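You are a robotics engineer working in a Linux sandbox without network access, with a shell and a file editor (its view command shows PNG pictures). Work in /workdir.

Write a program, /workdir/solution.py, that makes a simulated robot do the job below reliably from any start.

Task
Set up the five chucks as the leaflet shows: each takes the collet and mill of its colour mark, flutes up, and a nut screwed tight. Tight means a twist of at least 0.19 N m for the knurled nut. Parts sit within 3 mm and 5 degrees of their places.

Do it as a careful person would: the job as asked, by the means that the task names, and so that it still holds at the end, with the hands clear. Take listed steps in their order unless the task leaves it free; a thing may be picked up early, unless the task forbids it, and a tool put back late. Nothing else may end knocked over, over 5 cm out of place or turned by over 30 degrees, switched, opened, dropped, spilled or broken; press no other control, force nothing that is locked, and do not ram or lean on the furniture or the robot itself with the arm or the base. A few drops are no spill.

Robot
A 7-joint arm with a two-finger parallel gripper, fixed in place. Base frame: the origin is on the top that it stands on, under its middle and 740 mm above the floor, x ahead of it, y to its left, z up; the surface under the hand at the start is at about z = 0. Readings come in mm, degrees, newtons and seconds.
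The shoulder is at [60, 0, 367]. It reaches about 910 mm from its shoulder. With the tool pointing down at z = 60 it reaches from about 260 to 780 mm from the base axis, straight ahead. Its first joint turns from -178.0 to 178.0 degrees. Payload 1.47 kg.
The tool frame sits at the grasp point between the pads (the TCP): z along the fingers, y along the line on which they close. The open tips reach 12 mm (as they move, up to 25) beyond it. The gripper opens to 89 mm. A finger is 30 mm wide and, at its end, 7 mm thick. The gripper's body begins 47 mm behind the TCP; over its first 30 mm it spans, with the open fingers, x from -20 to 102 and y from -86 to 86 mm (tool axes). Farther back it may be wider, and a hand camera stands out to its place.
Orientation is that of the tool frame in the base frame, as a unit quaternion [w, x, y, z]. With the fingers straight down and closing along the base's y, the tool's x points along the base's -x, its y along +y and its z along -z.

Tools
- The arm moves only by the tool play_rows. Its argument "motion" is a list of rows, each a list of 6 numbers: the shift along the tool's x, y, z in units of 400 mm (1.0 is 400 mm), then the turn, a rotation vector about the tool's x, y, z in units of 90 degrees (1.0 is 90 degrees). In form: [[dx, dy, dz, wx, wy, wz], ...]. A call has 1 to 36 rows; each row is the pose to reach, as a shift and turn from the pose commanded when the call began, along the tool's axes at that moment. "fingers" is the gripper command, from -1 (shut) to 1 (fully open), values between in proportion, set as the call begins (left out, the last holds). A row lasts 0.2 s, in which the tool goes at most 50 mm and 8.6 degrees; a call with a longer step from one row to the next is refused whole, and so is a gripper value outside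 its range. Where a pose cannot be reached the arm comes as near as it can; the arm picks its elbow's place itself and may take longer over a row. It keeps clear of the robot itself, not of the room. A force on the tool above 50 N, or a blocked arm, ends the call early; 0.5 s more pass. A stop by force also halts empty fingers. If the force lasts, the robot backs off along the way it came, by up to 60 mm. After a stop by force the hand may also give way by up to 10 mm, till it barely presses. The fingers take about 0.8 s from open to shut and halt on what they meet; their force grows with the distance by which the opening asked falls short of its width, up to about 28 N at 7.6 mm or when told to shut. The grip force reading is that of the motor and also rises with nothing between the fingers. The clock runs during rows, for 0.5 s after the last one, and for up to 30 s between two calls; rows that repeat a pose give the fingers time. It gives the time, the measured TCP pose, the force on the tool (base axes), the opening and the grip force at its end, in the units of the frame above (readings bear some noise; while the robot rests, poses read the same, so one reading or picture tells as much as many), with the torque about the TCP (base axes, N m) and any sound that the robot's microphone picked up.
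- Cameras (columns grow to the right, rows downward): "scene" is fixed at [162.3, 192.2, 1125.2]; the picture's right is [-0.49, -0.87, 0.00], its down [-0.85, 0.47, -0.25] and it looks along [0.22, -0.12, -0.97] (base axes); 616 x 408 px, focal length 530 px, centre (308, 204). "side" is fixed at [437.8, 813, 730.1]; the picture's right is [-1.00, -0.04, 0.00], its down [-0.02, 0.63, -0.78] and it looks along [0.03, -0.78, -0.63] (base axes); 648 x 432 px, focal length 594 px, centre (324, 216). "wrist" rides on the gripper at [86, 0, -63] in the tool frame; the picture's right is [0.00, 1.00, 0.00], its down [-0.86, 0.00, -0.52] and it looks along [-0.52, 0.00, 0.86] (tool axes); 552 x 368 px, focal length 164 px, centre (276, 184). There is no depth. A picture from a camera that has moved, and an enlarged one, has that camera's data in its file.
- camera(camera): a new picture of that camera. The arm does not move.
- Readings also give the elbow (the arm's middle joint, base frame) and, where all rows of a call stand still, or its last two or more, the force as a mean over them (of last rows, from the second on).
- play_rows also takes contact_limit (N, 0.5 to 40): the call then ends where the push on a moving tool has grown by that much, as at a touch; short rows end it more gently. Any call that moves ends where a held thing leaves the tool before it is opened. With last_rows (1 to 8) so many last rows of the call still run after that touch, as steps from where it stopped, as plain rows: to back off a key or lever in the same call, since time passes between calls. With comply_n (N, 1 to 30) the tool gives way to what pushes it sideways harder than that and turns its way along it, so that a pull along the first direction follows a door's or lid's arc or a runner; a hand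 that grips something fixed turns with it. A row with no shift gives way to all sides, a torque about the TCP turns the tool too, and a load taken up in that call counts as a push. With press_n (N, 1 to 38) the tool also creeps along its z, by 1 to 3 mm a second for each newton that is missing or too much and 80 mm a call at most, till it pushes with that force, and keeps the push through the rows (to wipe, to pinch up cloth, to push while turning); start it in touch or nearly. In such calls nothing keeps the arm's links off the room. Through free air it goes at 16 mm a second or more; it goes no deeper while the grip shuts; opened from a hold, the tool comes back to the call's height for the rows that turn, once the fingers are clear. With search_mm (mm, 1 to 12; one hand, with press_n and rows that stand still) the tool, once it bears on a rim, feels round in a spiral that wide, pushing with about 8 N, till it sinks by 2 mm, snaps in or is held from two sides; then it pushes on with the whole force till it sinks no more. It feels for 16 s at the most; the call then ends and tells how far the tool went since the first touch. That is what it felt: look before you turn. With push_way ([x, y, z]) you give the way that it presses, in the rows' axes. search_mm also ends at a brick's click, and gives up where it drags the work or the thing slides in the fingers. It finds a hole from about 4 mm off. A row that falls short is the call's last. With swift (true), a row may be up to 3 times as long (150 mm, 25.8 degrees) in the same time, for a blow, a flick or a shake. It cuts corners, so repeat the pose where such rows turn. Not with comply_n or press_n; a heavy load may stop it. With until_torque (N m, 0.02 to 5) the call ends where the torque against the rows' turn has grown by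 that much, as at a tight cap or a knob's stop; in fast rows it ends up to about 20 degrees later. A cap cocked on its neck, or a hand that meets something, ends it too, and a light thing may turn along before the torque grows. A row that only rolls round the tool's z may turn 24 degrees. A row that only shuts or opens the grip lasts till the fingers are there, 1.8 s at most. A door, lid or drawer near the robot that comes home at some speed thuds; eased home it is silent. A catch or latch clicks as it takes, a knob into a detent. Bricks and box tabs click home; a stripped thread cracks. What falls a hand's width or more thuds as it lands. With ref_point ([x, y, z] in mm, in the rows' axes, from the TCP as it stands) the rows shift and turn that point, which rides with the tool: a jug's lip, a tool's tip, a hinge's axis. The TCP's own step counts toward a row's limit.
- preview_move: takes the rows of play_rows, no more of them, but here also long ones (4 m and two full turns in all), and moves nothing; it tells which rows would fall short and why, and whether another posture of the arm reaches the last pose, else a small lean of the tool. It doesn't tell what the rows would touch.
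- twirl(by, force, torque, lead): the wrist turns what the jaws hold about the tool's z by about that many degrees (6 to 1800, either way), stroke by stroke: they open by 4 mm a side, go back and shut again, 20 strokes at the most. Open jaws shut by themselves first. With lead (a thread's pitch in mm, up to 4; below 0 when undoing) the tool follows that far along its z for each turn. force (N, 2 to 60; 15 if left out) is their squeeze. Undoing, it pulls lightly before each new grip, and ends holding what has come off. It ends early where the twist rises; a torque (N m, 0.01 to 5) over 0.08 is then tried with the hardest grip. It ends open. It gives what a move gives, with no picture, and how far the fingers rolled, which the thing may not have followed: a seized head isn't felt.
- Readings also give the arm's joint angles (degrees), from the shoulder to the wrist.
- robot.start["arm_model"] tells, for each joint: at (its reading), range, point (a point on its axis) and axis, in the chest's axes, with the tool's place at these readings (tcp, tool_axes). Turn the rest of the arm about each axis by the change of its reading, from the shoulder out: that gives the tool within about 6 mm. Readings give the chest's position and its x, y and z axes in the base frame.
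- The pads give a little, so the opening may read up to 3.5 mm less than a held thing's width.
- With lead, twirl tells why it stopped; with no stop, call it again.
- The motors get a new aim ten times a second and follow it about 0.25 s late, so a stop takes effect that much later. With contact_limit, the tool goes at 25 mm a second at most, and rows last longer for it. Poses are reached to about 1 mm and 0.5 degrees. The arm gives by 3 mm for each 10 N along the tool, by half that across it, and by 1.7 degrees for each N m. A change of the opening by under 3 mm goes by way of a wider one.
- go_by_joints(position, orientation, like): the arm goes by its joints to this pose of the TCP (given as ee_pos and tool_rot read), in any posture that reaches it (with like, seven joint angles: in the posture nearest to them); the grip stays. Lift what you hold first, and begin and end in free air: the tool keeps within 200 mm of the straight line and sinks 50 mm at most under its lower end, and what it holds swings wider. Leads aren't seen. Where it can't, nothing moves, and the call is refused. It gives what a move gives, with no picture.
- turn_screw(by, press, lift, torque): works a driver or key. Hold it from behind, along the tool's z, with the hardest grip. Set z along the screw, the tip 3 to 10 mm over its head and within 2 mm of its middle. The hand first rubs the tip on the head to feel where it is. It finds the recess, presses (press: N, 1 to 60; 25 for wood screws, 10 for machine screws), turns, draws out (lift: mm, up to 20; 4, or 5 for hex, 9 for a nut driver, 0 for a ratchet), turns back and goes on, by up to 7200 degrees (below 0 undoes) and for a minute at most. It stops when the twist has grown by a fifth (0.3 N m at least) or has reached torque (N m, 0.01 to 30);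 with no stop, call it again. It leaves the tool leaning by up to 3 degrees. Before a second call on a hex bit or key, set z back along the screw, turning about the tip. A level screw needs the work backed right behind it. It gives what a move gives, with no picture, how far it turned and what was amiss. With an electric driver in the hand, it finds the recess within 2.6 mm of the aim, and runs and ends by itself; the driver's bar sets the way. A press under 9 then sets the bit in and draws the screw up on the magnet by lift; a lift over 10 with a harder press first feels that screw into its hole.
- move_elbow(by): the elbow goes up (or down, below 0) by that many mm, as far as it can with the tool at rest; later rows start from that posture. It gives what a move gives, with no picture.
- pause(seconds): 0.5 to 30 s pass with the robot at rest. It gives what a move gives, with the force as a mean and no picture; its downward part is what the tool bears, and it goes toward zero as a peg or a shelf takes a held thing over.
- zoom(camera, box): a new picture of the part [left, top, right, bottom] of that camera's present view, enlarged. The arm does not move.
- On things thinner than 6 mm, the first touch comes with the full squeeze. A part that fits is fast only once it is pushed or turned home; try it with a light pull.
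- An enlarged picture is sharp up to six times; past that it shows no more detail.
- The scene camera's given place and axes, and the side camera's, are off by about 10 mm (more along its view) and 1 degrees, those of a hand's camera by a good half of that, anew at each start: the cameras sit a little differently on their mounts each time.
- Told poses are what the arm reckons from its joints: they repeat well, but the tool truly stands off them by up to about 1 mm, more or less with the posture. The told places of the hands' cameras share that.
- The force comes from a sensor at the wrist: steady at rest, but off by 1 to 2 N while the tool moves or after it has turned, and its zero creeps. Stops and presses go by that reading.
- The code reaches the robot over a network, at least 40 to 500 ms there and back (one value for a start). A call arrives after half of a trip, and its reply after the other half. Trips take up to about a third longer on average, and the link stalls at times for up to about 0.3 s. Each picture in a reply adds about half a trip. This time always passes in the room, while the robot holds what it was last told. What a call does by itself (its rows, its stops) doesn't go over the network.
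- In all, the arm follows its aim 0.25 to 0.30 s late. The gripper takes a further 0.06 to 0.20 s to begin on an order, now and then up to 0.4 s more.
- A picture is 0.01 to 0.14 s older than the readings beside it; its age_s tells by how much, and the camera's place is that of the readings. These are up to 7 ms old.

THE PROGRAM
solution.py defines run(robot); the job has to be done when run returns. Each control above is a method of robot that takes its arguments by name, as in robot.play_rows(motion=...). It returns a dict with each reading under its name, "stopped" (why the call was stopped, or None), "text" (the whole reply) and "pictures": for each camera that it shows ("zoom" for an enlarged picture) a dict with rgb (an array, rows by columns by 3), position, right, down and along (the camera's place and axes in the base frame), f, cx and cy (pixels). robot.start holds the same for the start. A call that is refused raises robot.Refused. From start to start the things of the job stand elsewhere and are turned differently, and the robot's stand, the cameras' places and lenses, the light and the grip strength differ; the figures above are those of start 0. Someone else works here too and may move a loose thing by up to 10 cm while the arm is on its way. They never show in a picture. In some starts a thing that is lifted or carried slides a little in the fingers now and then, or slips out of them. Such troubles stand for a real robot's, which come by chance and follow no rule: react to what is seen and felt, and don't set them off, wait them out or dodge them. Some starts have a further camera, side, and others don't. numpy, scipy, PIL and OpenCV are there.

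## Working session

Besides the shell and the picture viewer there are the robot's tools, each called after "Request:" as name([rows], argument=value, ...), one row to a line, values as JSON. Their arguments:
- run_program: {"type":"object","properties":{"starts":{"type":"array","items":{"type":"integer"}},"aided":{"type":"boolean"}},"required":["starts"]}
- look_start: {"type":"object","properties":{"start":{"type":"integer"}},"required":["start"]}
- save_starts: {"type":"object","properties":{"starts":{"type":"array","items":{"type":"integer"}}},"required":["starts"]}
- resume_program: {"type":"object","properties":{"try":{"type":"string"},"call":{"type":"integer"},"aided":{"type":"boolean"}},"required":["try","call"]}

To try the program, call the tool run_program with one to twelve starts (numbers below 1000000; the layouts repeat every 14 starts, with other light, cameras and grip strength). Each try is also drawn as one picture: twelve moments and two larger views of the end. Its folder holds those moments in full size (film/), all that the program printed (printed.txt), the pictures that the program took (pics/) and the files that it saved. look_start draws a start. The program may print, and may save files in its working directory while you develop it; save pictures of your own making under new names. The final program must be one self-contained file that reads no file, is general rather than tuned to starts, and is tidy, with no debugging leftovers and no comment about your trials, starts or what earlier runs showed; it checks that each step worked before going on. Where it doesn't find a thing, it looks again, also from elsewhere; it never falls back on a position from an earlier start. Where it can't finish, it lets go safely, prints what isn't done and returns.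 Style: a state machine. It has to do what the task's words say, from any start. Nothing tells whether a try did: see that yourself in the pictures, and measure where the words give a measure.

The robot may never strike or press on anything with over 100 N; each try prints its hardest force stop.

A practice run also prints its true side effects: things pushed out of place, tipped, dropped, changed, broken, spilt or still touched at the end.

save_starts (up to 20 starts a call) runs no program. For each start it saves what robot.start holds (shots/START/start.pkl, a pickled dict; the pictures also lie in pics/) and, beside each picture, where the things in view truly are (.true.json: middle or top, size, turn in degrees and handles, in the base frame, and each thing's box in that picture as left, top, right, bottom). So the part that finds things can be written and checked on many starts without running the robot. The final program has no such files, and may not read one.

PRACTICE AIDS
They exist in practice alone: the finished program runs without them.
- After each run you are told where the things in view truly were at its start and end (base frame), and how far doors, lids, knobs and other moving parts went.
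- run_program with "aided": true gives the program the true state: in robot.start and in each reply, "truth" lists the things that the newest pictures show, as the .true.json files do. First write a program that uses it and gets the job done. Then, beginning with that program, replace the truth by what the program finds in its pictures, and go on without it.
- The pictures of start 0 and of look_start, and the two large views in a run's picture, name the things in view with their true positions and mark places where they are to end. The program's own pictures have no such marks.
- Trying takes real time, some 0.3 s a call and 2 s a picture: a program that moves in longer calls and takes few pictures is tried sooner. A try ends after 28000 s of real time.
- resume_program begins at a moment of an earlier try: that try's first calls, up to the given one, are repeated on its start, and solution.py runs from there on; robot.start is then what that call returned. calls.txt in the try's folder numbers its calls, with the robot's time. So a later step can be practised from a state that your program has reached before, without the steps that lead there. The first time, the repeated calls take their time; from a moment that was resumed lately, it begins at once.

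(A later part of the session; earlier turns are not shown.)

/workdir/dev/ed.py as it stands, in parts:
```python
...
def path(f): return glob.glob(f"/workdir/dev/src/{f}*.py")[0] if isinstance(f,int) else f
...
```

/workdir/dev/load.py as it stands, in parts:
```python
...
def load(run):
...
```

```bash
cd /workdir; sed -n 1905,2481p solution.py
```

```text
TIGHT = .3           # N m, safely over the twist that the task asks for
SURE = .7            # how well a close look must fit to leave no doubt
CLEAR = .55          # how well a sighting from afar must fit to be trusted
BLIND = Solid(Frame.flat(0, 0), (-2e3, -2e3, -100), (2e3, 2e3, 290))


class State(Enum):
    SURVEY = auto()
    CALIBRATE = auto()
    MAP = auto()
    SEARCH = auto()
    CHOOSE = auto()
    APPROACH = auto()
    GRASP = auto()
    CARRY = auto()
    INSERT = auto()
    RESUME = auto()
    TIGHTEN = auto()
    VERIFY = auto()
    PARK = auto()
    NUDGE = auto()
    SHOVE = auto()
    RECOVER = auto()
    RECHECK = auto()
    RETIRE = auto()
    END = auto()


class Look(NamedTuple):
    """A close look for a part at a place, and what came of it."""
    place: np.ndarray
    frame: Frame
    sureness: float


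def stations(mat, offset):
    """Postures high over the known mat, by azimuth, from which to survey it."""
    found = {}
    for azimuth, reach in product(range(offset - 140, 75, 30), (440, 465, 490, 410, 380, 350)):
        q = plain_posture(azimuth, reach, 400, 20)
        inside = cv2.pointPolygonTest(mat, tool_at(q).p[:2].tolist(), True)
        if inside > 105 and self_gap(link_frames(q)) > 5:
            found.setdefault(azimuth, q)
    return found


class Job:
    """The state machine. Each state is the method of its name and returns the next state."""

    def __init__(self, robot):
        self.arm = Arm(robot)
        self.eyes = Eyes(self.arm)
        self.overview = [View(picture) for picture in robot.start["pictures"].values()]
        self.parts = [kind(colour) for kind in (Collet, Mill, Nut) for colour in COLOURS]
        self.bench = None
        self.wide_views, self.views = [], []
        self.former_views, self.former_frames = [], {}  # of the last survey that found everything
        self.looks = defaultdict(list)  # for each part, since the last survey
        self.searches = self.troubles = self.alarms = self.sweep_offset = 0
        self.part = self.pick = self.place = None
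        self.parking = self.map_doubted = False
        self.held = None   # the part's frame in the tool's, while it is in the hand
        self.way_out = []  # poses that lead the hand back into free air

    def run(self):
        state = State.SURVEY
        while state is not State.END:
            try:
                state = getattr(self, state.name.lower())()
            except Exception as trouble:  # whatever has gone wrong, the hand must not be left in the work
                print(f"{state.name.lower()}: {trouble}")
                self.troubles += 1
                state = State.RECOVER if self.troubles < MOST_TROUBLES else State.RETIRE

    # -- moving and looking

    def things(self, without=None):
        parts = [part.solid() for part in self.parts if part.frame and part is not without]
        return self.bench.solids() + STAND + parts

    def obstacles(self):
        return self.things(self.part) + self.bench.walls()

    def go(self, posture):
        hand = hand_spheres(self.arm.opening, self.part.spheres(self.held) if self.held else None)
        if self.bench:
            toll = self.bench.toll if self.held else None
            self.arm.travel(posture, Space(self.things(), self.bench.walls() + self.bench.headroom(), hand, toll))
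        else:
            self.arm.travel(posture, Space([BLIND], [], hand))

    def look_at(self, points, distance, slants, headings, rolls, margin=0.):
        """A list with a view of the points, or with none; angles count from their azimuth."""
        azimuth, bench = azimuth_of(points.mean(0)), self.bench
        plan = plan_look(points, distance, slants, azimuth + headings, azimuth + rolls,
                         self.things() + bench.walls() + bench.headroom(), bench.covers() + bench.rack)
        if plan.path is None:
            return []
        try:
            self.go(plan.posture)
        except NoWay:
            return []
        return [self.eyes.on(points, margin)]

    def back_out(self):
        while self.way_out:
            tool = self.way_out.pop()
            if not self.arm.line(tool, step=20):
                self.arm.move(tool, step=20)

    def holding(self):
        return abs(self.arm.opening - 2 * self.part.radius + 1) < 4

    def look_in_hand(self, view, tolerance=0.):
        """Follows a slide of the part in the fingers."""
        held = view.tool.inverse() @ self.part.locate_held([view], view.tool @ self.held)
        if length(held.p - self.held.p) > tolerance:
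            self.held = held

    def let_go(self, frame):
        self.part.frame, self.held = frame, None
        self.arm.grip(2 * self.part.radius + FINGER_ROOM - 2)

    def over(self, foot, axis=UP):
        """The tool's pose at which the held part has its foot there and points along the axis."""
        axes = swing((self.arm.aim @ self.held).z, axis) @ self.arm.aim.R
        return Frame(foot - axes @ self.held.p, axes)

    def lower(self, foot, axis=UP):
        """Lowers the held part until it touches or its foot is there; gives the foot's height and if it touched."""
        arm = self.arm
        near = (arm.aim @ self.held).p[2] < foot[2] + 12 or arm.line(self.over(foot + UP * 10, axis), contact_limit=4)
        there = near and arm.line(self.over(foot, axis), step=1.5, contact_limit=4)
        return (arm.tool @ self.held).p[2], not there

    # -- finding the parts

    def seat(self, part):
        return self.bench.chuck(part.colour, part.seat - THREAD_LEAD * min(part.turned / 360, 3))

    def at_seat(self, part):
        return part.frame is not None and part.tilt() < ASKEW and length(part.frame.p - self.seat(part).p) < 3

    def lost_over_chuck(self, part):
        return part.last is not None and length((part.last - self.seat(part).p)[:2]) < 30

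    def fresh_leads(self, finder, part):
        """Where the part may be: not where another one is, nor where something has looked like it all along."""
        others, leads = [other.solid() for other in self.parts if other.frame], []
        formers = [frame for other, frame in self.former_frames.items() if frame and other.shades == part.shades]
        for score, frame in finder.leads(part):
            if all(length(frame.p - former.p) > 60 for former in formers):
                score -= max(0, part.score(self.former_views, frame, self.bench.covers(), doubt=.25))
            if gap(frame, part.shape, others) > -4:
                leads.append((score, frame))
        return sorted(leads, key=itemgetter(0), reverse=True)

    def look_closely(self, part, near):
        """Looks for the part near a point from three sides, and takes a sure sighting as its place."""
        views = []
        for slants, heading in ((about(32, 7, 1), -80), (about(0, 15, 2), 0), (about(32, 7, 1), 80)):
            sight = partial(self.look_at, near + circle(12, 4, 8), margin=50)
            views += (sight(210, slants, about(heading, 25, 2), about(0, 30, 3))
                      or sight(320, about(slants[0], 12, 2), about(heading, 25, 3), about(0, 30, 3)))
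        frame, sureness = part.examine(views, near, self.things(), self.bench.covers()) if views else (None, 0)
        self.looks[part].append(Look(near, frame, sureness))
        if sureness > SURE:
            self.adopt(part, frame)

    def adopt(self, part, frame):
        part.frame = frame
        if self.at_seat(part):
            part.frame, part.done = self.seat(part), part.kind != "nut"
        elif any(length(other.frame.p - frame.p) < 15 for other in self.parts
                 if other.frame and other.kind == part.kind == "nut" and other is not part):
            part.frame = None

    def seen_on_chuck(self, part):
        mark = self.seat(part).points(circle(part.radius, part.mark, 8))
        views = self.look_at(mark, 220, about(26, 5, 1), about(0, 30, 3), about(0, 30, 3), 25)
        return bool(views) and part.seated(views, self.seat(part))

    def track_down(self, part, leads):
        """Looks closely where the part was, where the bench has changed and at the doubtful leads."""
        known = [other.rims(frame, 8) for other, former in self.former_frames.items()
                 for frame in (former, other.frame) if frame and other.frame is not former]
        places = [part.last] if part.last is not None and part is not self.part else []
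        places += changes(self.views, self.former_views, self.bench, known)[:self.searches + 1]
        places += [frame.point(UP * part.mark) for score, frame in leads[:self.searches + 1]
                   if score > .35 / self.searches]
        looks = self.looks[part]
        for near in places:
            if part.frame is None and all(length(near - look.place) > 25 for look in looks):
                self.look_closely(part, near)
        best = max(looks, key=attrgetter("sureness"), default=None)
        if part.frame is None and best and best.sureness > SURE - .05 * self.searches:
            self.adopt(part, best.frame)
        elif part.frame is None and self.searches == MOST_SEARCHES:
            if leads and leads[0][0] > CLEAR:
                self.adopt(part, leads[0][1])
            elif part.kind == "nut" and self.lost_over_chuck(part) and not part.felt_for:
                part.frame, part.felt_for = self.seat(part), True

    def find_parts(self, missing):
        """Takes clear sightings as they are, and tracks the other parts down."""
        finder = Finder(self.views, self.bench)
        for part in missing:
            score, frame = next(iter(self.fresh_leads(finder, part)), (0, None))
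            if score > CLEAR and frame.z[2] > .99 and not part.failures:
                part.frame = frame
        for part in missing:
            if part.frame is None:
                self.track_down(part, self.fresh_leads(finder, part))

    # -- the states

    def survey(self):
        """Sweeps the wrist camera over the whole bench."""
        if self.bench is None:
            self.arm.move(self.arm.aim.moved(UP * max(0, 380 - self.arm.tool.p[2])), opening=WIDE)
        for view in self.former_views:
            view.masks.clear()
        self.wide_views, self.views, visited = [], [], []
        while True:
            mat = mat_outline(self.overview + self.wide_views)
            ahead = {azimuth: q for azimuth, q in stations(mat, self.sweep_offset).items() if azimuth not in visited}
            if not ahead:
                return State.MAP if self.arm.joint_errors.any() else State.CALIBRATE
            visited.append(min(ahead, key=lambda azimuth: abs(azimuth - azimuth_of(self.arm.tool.p))))
            self.go(ahead[visited[-1]])
            if self.arm.opening < WIDE - 3:
                self.arm.grip(WIDE)
            self.wide_views.append(self.eyes.whole())
            self.views += [self.eyes.zoom((.5, row), .5) for row in (.27, .66)]

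    def calibrate(self):
        """Finds how the wrist camera sits, by looking at the block from several sides."""
        self.bench = Bench(self.wide_views, self.views)
        block, screens, mount = self.bench.block, self.bench.screens, self.eyes.mount
        labels = block.points(grid(CHUCK_X, [-48], [LABEL_Z]))
        for slant, heading, roll in ((0, 0, 85), (35, 90, 40), (35, 0, 0), (-20, 0, 0), (35, -90, -40), (0, 0, -85)):
            self.views += self.look_at(labels, 290, about(slant, 10, 1), about(heading, 25, 2), about(roll, 15, 2), 55)
        fit_block(self.views, block, screens, (30, 22, 14, 10, 7, 4, 4, 2, 1.5), mount, least_share=.7)
        mount.correct(self.wide_views)
        self.arm.joint_errors = mount.error[6:]
        return State.MAP

    def map(self):
        """Works out where the fixtures are, and which of the loose parts are still where they were."""
        seated = [part for part in self.parts if self.at_seat(part)]
        self.bench = bench = Bench(self.wide_views, self.views, self.bench)
        for rack in bench.rack[:1]:
            corners = rack.frame.points(grid((-150, 150), (-80, 80), (30, 70)))
            for heading in (-30, 30):
                self.views += self.look_at(corners, 300, (40, 30, -40), about(heading, 20, 1), about(0, 30, 1))
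        for part in self.parts:
            if part in seated:
                part.frame = self.seat(part)
            elif part.frame and part.score(self.views, part.frame, bench.covers(), doubt=.25) < .45:
                part.lose()
        self.looks.clear()
        self.searches, self.map_doubted = 0, False
        return State.SEARCH

    def search(self):
        """Looks at what has been seen least, more closely each time, and finds the loose parts."""
        self.searches += 1
        tried = []
        for _ in range(5):
            places = self.bench.unseen(self.views, .3 + .4 * self.searches)
            places = places[distance_to(tried, places) > 0]
            near = length(places[:, None] - places) < 150
            if not len(places) or near.sum(1).max() < 6:
                break
            patch = places[near[near.sum(1).argmax()]]
            tried.append(Solid.cylinder(Frame(patch.mean(0)), 160, -99, 99))
            self.views += self.look_at(np.r_[patch, patch.mean(0) + circle(120, 0, 6)], 330,
                                       about(20, 17, 2), about(0, 40, 2), about(0, 40, 2))
        missing = [part for part in self.waiting() if part.frame is None]
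        self.find_parts(missing)
        self.bench.add_rack_step([part.frame.p for part in self.parts if part.kind == "mill" and part.frame])
        if all(part.frame for part in missing):
            self.former_views, self.former_frames = self.views, {part: part.frame for part in self.parts}
        elif self.searches < MOST_SEARCHES:
            return State.SEARCH
        return State.CHOOSE

    def waiting(self):
        """The parts that are still to be set, leaving out the chucks that had to be given up."""
        given_up = {part.colour for part in self.parts if part.failures >= MOST_FAILURES and not part.done}
        return [part for part in self.parts if not part.done and part.colour not in given_up]

    def choose(self):
        """Takes the parts in the leaflet's order; one that keeps giving trouble waits for the others of its kind."""
        waiting = self.waiting()
        if not waiting:
            return State.RETIRE
        due = [part for part in waiting if part.kind == waiting[0].kind]
        if not any(part.frame for part in due):
            for part in due:
                part.failures += 3
            return State.SURVEY
        self.part = min((part for part in due if part.frame),
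                        key=lambda part: (part.failures // 2, -part.failures, abs(reach_of(part.frame.p) - EASY_REACH)))
        return State.APPROACH

    def approach(self):
        """Plans the transfer, goes to the part and looks where it is now."""
        part, expected = self.part, self.part.frame
        if self.map_doubted:
            return State.SURVEY
        if part.kind == "nut" and self.at_seat(part):
            return State.RESUME
        transfer = plan_transfer(part, self.bench, self.obstacles())
        if transfer is None or part.tilt() > LYING and len(part.misses) > 1 and part.failures % 2:
            return State.NUDGE
        self.arm.grip(transfer.opening)
        self.go(transfer.pick.posture)
        view = self.eyes.on(part.rims(expected), 25)
        if view.sees(expected.point(UP * part.mark)):
            part.lose()
            part.frame = part.locate([view], expected, 15)
        shift = part.frame.point(UP * part.tips) - expected.point(UP * part.tips)
        fallen = part.tilt() > LYING
        if length(shift) > 8 or angle_between(part.frame.z, expected.z) > ASKEW * (1 + fallen):
            if fallen:
                part.lose()
            raise Trouble(f"the {part} rests otherwise than was thought")
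        self.pick, self.parking = [tool.moved(shift) for tool in transfer.pick.path], transfer.parking
        return State.GRASP

    def grasp(self):
        """Goes down round the part, closes on it and lifts it."""
        arm, part = self.arm, self.part
        _, hover, lifted, grasp = self.pick
        rest = part.frame
        part.lose()
        part.misses.append(grasp.p)
        arm.move(hover)
        for back, tool in ((hover, lifted), (lifted, grasp)):
            self.way_out.append(back)
            if not arm.line(tool, contact_limit=5) and length(arm.tool.p - grasp.p) > 5.5:
                raise Trouble(f"the hand met something on its way to the {part}")
        arm.grip(0)
        if not self.holding():
            raise Trouble(f"the fingers did not close on the {part}")
        part.misses.clear()
        held = arm.tool.inverse() @ rest @ Frame(UP * part.tips)
        held = Frame(held.p * [1, 0, 1], swing(held.z, held.z * [1, 0, 1]) @ held.R)
        self.held = held @ Frame(-UP * part.tips)
        self.back_out()
        if self.parking:
            return State.PARK
        if self.holding():
            self.look_in_hand(self.eyes.on(part.rims(arm.tool @ self.held), 10), 4)
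        return State.CARRY

    def bring(self, plan):
        """Takes the held part to where a plan to set it down begins."""
        if plan.path is None:
            raise Trouble(f"the {self.part} cannot be set down as it is held")
        if self.holding():
            self.go(plan.posture)
        if not self.holding():
            raise Trouble(f"the {self.part} has left the fingers")

    def carry(self):
        """Takes the part over its chuck, and looks whether the block still stands there."""
        part = self.part
        self.place = plan_insert(part, self.held.inverse(), self.bench.chuck(part.colour), self.obstacles())
        self.bring(self.place)
        in_hand = Solid.cylinder(self.arm.tool @ self.held, part.radius + 3, -5, part.height)
        if self.alarms < MOST_ALARMS and not self.bench.block_stands(self.eyes.zoom((.5, .35), .65), [in_hand]):
            self.alarms += 1
            self.map_doubted = True
            raise Trouble("the block is not where it was")
        return State.INSERT

    def aim_at_chuck(self):
        """Looks how the part sits in the hand and where its chuck's axis is; gives the latter."""
        part, chuck = self.part, self.bench.chuck(self.part.colour)
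        view = self.eyes.on(np.r_[part.rims(self.arm.tool @ self.held), chuck.points(circle(16, 95, 8))], 10)
        self.look_in_hand(view)
        if part.kind == "mill":
            collet, share = Collet(part.colour).fit([view], chuck.moved(UP * Collet.seat), (1, 1, .01, .01, .01))
            if share > .5 and length(collet.p[:2] - chuck.p[:2]) < 3:
                chuck = collet
        return chuck.p * [1, 1, 0]

    def insert(self):
        """Lowers the part onto its chuck, feeling for the way in if it lands on the rim."""
        arm, part = self.arm, self.part
        axis = self.aim_at_chuck()
        home = release_height(part, self.held.inverse())
        self.way_out = [self.over(axis + UP * (part.entry + part.spare))]
        arm.move(self.way_out[0])
        depth = home - 3 * (home == part.seat)
        height, touched = self.lower(axis + UP * depth)
        if home + 4 < height < part.entry + 8 and self.holding():
            arm.feel_down(4 + part.failures)
            height, touched = self.lower(np.r_[(arm.aim @ self.held).p[:2], depth])
        if height > max(home + 4, part.seat + 10) and self.holding():
            raise Trouble(f"the {part} does not go home")
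        aside = length(((arm.tool @ self.held).p - axis)[:2])
        part.done = part.kind == "mill" and touched and self.holding() and abs(height - part.seat) < 2.5 and aside < 6
        self.let_go(self.seat(part))
        return State.TIGHTEN if part.kind == "nut" else State.VERIFY

    def resume(self):
        """Goes back to a nut that is on its chuck but not yet tight."""
        part = self.part
        self.place = plan_insert(part, part.grip(), self.bench.chuck(part.colour), self.obstacles())
        if self.place.path is None:
            raise Trouble(f"the hand cannot get at the {part}")
        self.arm.grip(2 * part.radius + FINGER_ROOM - 2)
        self.go(self.place.posture)
        return State.TIGHTEN

    def stroke(self):
        """One turn of the hand with the nut; gives how far it went and the twist at its end."""
        arm, most = self.arm, self.place.stroke
        idle, roll, creeping = arm.torque[2], 0., False
        while roll < most - 3 and arm.torque[2] - idle < TIGHT and not arm.cramped():
            free = FREE_RUN - self.part.turned - roll
            if creeping:
                roll += arm.roll(3, 3, THREAD_LEAD)
            else:
                angle = min(most - roll, free if free > 10 else 120)
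                went = arm.roll(angle, 23 if free > 10 else 5, THREAD_LEAD, until_torque=.2)
                roll, creeping = roll + went, went < angle
        return roll, arm.torque[2] - idle

    def tighten(self):
        """Screws the nut down by one stroke, and goes on until the wrist feels that it is tight."""
        arm, part = self.arm, self.part
        start = Frame(part.frame.point(part.grip().p), self.place.path[-1].R)
        self.way_out = [start.moved(UP * 70)]
        arm.move(start, contact_limit=8)
        arm.grip(0)
        if not self.holding():
            if not part.turned:
                part.lose()
            raise Trouble(f"the {part} is not on its chuck")
        roll, twist = self.stroke()
        if twist >= TIGHT and part.turned + roll < FREE_RUN / 2:
            arm.roll(-roll - 20, 23, THREAD_LEAD)
            raise Trouble(f"the {part} binds before it is down")
        part.turned += roll
        self.let_go(self.seat(part))
        if twist >= TIGHT:
            part.done, self.way_out = True, [arm.aim.moved(UP * 70)]
            return State.VERIFY
        arm.roll(-roll, 23)
        if roll < 20:
            raise Trouble(f"the arm has no room to turn the {part}")
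        if part.turned > 2 * FREE_RUN:
            raise Trouble(f"the {part} does not get tight")
        return State.TIGHTEN

    def verify(self):
        """Draws the hand back. A part that was not felt to be home is looked at, if need be from the side."""
        part = self.part
        self.back_out()
        part.done = (part.done or part.seated([self.eyes.on(part.rims(part.frame), 15)], part.frame)
                     or self.seen_on_chuck(part))
        if not part.done:
            part.lose()
            raise Trouble(f"the {part} does not sit right")
        return State.CHOOSE

    def park(self):
        """Stands or lays the part on the mat, to be gripped anew."""
        part, grip, solids = self.part, self.held.inverse(), self.obstacles()
        for upright in (True, False) if can_stand(part, grip) else (False, True):
            plan = plan_park(part, grip, upright, parking_places(self.arm.tool.p, self.bench, solids), solids)
            if plan.path:
                break
        self.bring(plan)
        rest = plan.path[-1] @ self.held
        rest = rest.moved(-UP * part.rims(rest)[:, 2].min())
        self.way_out = [plan.path[1]]
        self.arm.move(plan.path[1])
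        self.lower(rest.p - UP * 8, rest.z)
        self.let_go(self.arm.tool @ self.held if rest.z[2] < .9 else rest)
        self.back_out()
        part.parkings += 1
        if part.parkings > 2:
            raise Trouble(f"the {part} had to be set down again")
        return State.APPROACH if self.parking else State.CHOOSE

    def nudge(self):
        """Rolls a part that the hand cannot get round toward free space, by stroking over its top."""
        arm, part = self.arm, self.part
        plan = plan_nudge(part, self.obstacles()) if part.tilt() > ASKEW or part.failures > 2 else NO_PLAN
        if part.tilt() > LYING and (plan.path is None or part.failures % 4 == 3):
            return State.SHOVE
        if plan.path:
            hover, touch, end = plan.path
            arm.grip(0)
            self.go(plan.posture)
            for _ in range(3):
                self.way_out = [hover]
                if (arm.line(touch.moved(UP * 5), contact_limit=3)
                        and arm.line(touch.moved(-UP * 3), step=1, contact_limit=2)):
                    break
                arm.line(arm.aim.moved(-UP))
                arm.line(arm.aim.moved(end.p - touch.p + UP), step=15)
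                self.back_out()
        part.lose()
        raise Trouble(f"the hand cannot get round the {part}")

    def shove(self):
        """Pushes a fallen part that cannot be rolled free out of its gap."""
        arm, part = self.arm, self.part
        plan = plan_shove(part, self.bench, self.obstacles())
        if plan.path:
            hover, start, end = plan.path
            arm.grip(0)
            self.go(plan.posture)
            self.way_out = [hover]
            arm.line(start, contact_limit=3)
            if length(arm.tool.p - start.p) < 4:
                arm.line(end, contact_limit=8)
                self.way_out = [hover.moved(arm.tool.p - start.p)]
                part.frame = part.frame.moved(arm.tool.p - start.p)
        part.lose()
        raise Trouble(f"the hand cannot get round the {part}")

    def recover(self):
        """Gets the hand back into free air after a step has failed."""
        part = self.part
        if part is None:
            self.sweep_offset = (self.sweep_offset + 10) % 30
            return State.SURVEY
        part.failures += 1
        self.arm.rest()
        if self.held and self.holding():
            self.back_out()
            self.map_doubted |= part.failures % 3 == 0
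            return State.PARK if self.parking or self.map_doubted else State.CARRY
        if self.held:
            below = (self.arm.tool @ self.held).point(UP * part.mark)[:2]
            part.last = np.r_[below, self.bench.level(below) + 30]
        self.let_go(part.frame)
        self.back_out()
        return State.CHOOSE if part.frame else State.RECHECK

    def recheck(self):
        """Looks for the part where it was lost; if it is not there, the bench is surveyed anew."""
        part = self.part
        if not self.lost_over_chuck(part):
            self.look_closely(part, part.last)
        elif self.seen_on_chuck(part):
            self.adopt(part, self.seat(part))
        else:
            self.look_closely(part, self.seat(part).point(UP * (part.mark + part.height / 3)))
        return State.CHOOSE if part.frame else State.SURVEY

    def retire(self):
        """Sets down what is still held, takes the hand clear and tells what is left undone."""
        try:
            if self.held:
                self.way_out = [self.arm.aim]
                self.lower((self.arm.aim @ self.held).p * [1, 1, 0] - UP * 4)
                self.let_go(None)
            self.back_out()
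            self.go(plain_posture(azimuth_of(self.arm.tool.p), 440, 400, 20))
        except Trouble as trouble:
            print(f"retire: {trouble}")
        for part in self.parts:
            if not part.done:
                print(f"not done: the {part}")
        return State.END


def run(robot):
    Job(robot).run()
```

```bash
cd /workdir; cat > /tmp/mont.py <<'E'
import sys,glob,cv2,numpy as np,os
run=sys.argv[1]; n=int(sys.argv[2])
fs=sorted(glob.glob(f'/workdir/runs/{run}/pics/*.png'))[-n:]
tiles=[]
for f in fs:
    im=cv2.imread(f); im=cv2.resize(im,(276,184),interpolation=cv2.INTER_AREA)
    cv2.putText(im,os.path.basename(f)[:3],(2,14),0,.5,(0,255,255),1)
    tiles.append(im)
while len(tiles)%5: tiles.append(np.zeros_like(tiles[0]))
cv2.imwrite('/workdir/view/a.png',np.vstack([np.hstack(tiles[i:i+5]) for i in range(0,len(tiles),5)]))
E
python /tmp/mont.py 028_start200 30
```

```text
(no output)
```

View /workdir/view/a.png

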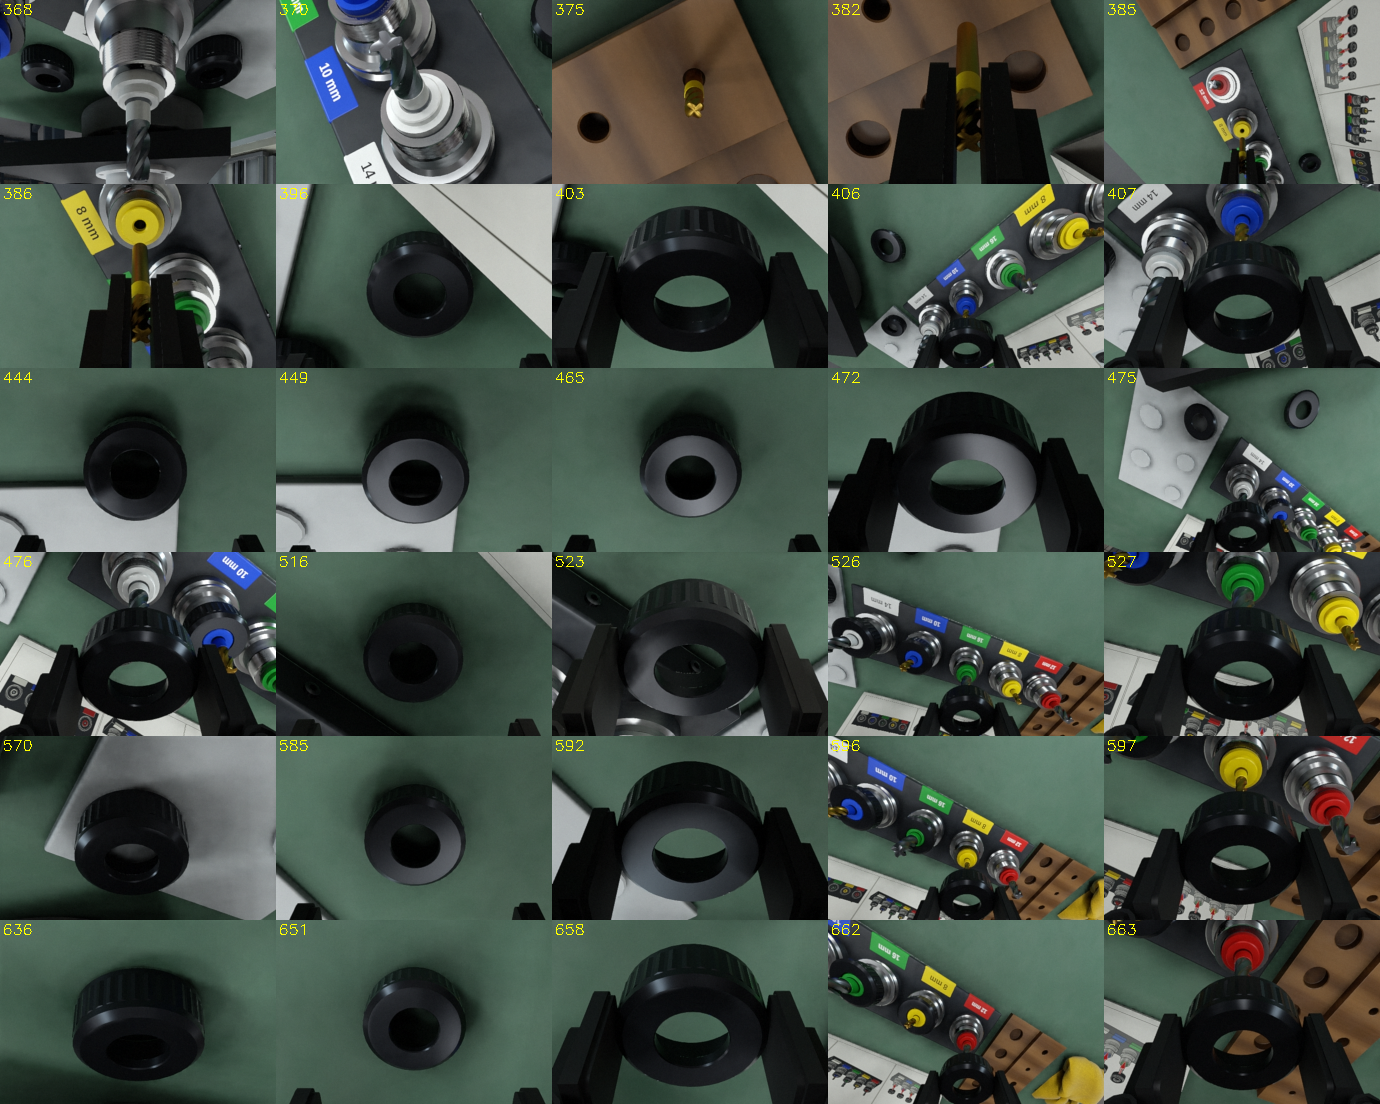

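```bash
cd /workdir; cat runs/028_start200/pics/526_zoom.json; cat > /tmp/mont2.py <<'E'
import sys,glob,cv2,numpy as np,os,json
rows=[]
for run in sys.argv[2:]:
    d=glob.glob(f'/workdir/runs/{run}')[0]
    fs=sorted(glob.glob(d+'/pics/*_zoom.json'))
    fl=[json.load(open(f)) for f in fs]
    key=[k for k in fl[0] if k in('f','focal_length','focal_px')][0]
    wide=json.load(open(sorted(glob.glob(d+'/pics/*wrist.json'))[0]))[key]
    sel=[f for f,j in zip(fs,fl) if abs(j[key]/wide-1/.65)<.02][-5:]
    t=[]
    for f in sel[:3]:
        im=cv2.imread(f.replace('.json','.png')); im=cv2.resize(im,(552,368))
        cv2.putText(im,run[-3:]+':'+os.path.basename(f)[:3],(2,16),0,.6,(0,255,255),2)
        t.append(im)
    rows.append(np.hstack(t))
cv2.imwrite('/workdir/view/'+sys.argv[1]+'.png',np.vstack(rows))
E
python /tmp/mont2.py a 028_start200 028_start209 028_start201 028_start202; python /tmp/mont2.py b 028_start203 028_start204 028_start205;  python /tmp/mont2.py c 028_start206 028_start207 028_start208
```

```text
{"position": [324.7, 101.0, 272.7], "right": [0.4448, 0.8956, -0.0021], "down": [0.7686, -0.3805, 0.5142], "along": [0.4597, -0.2304, -0.8577], "f": 252.4, "cx": 276.0, "cy": 269.5, "age_s": 0.034}
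```

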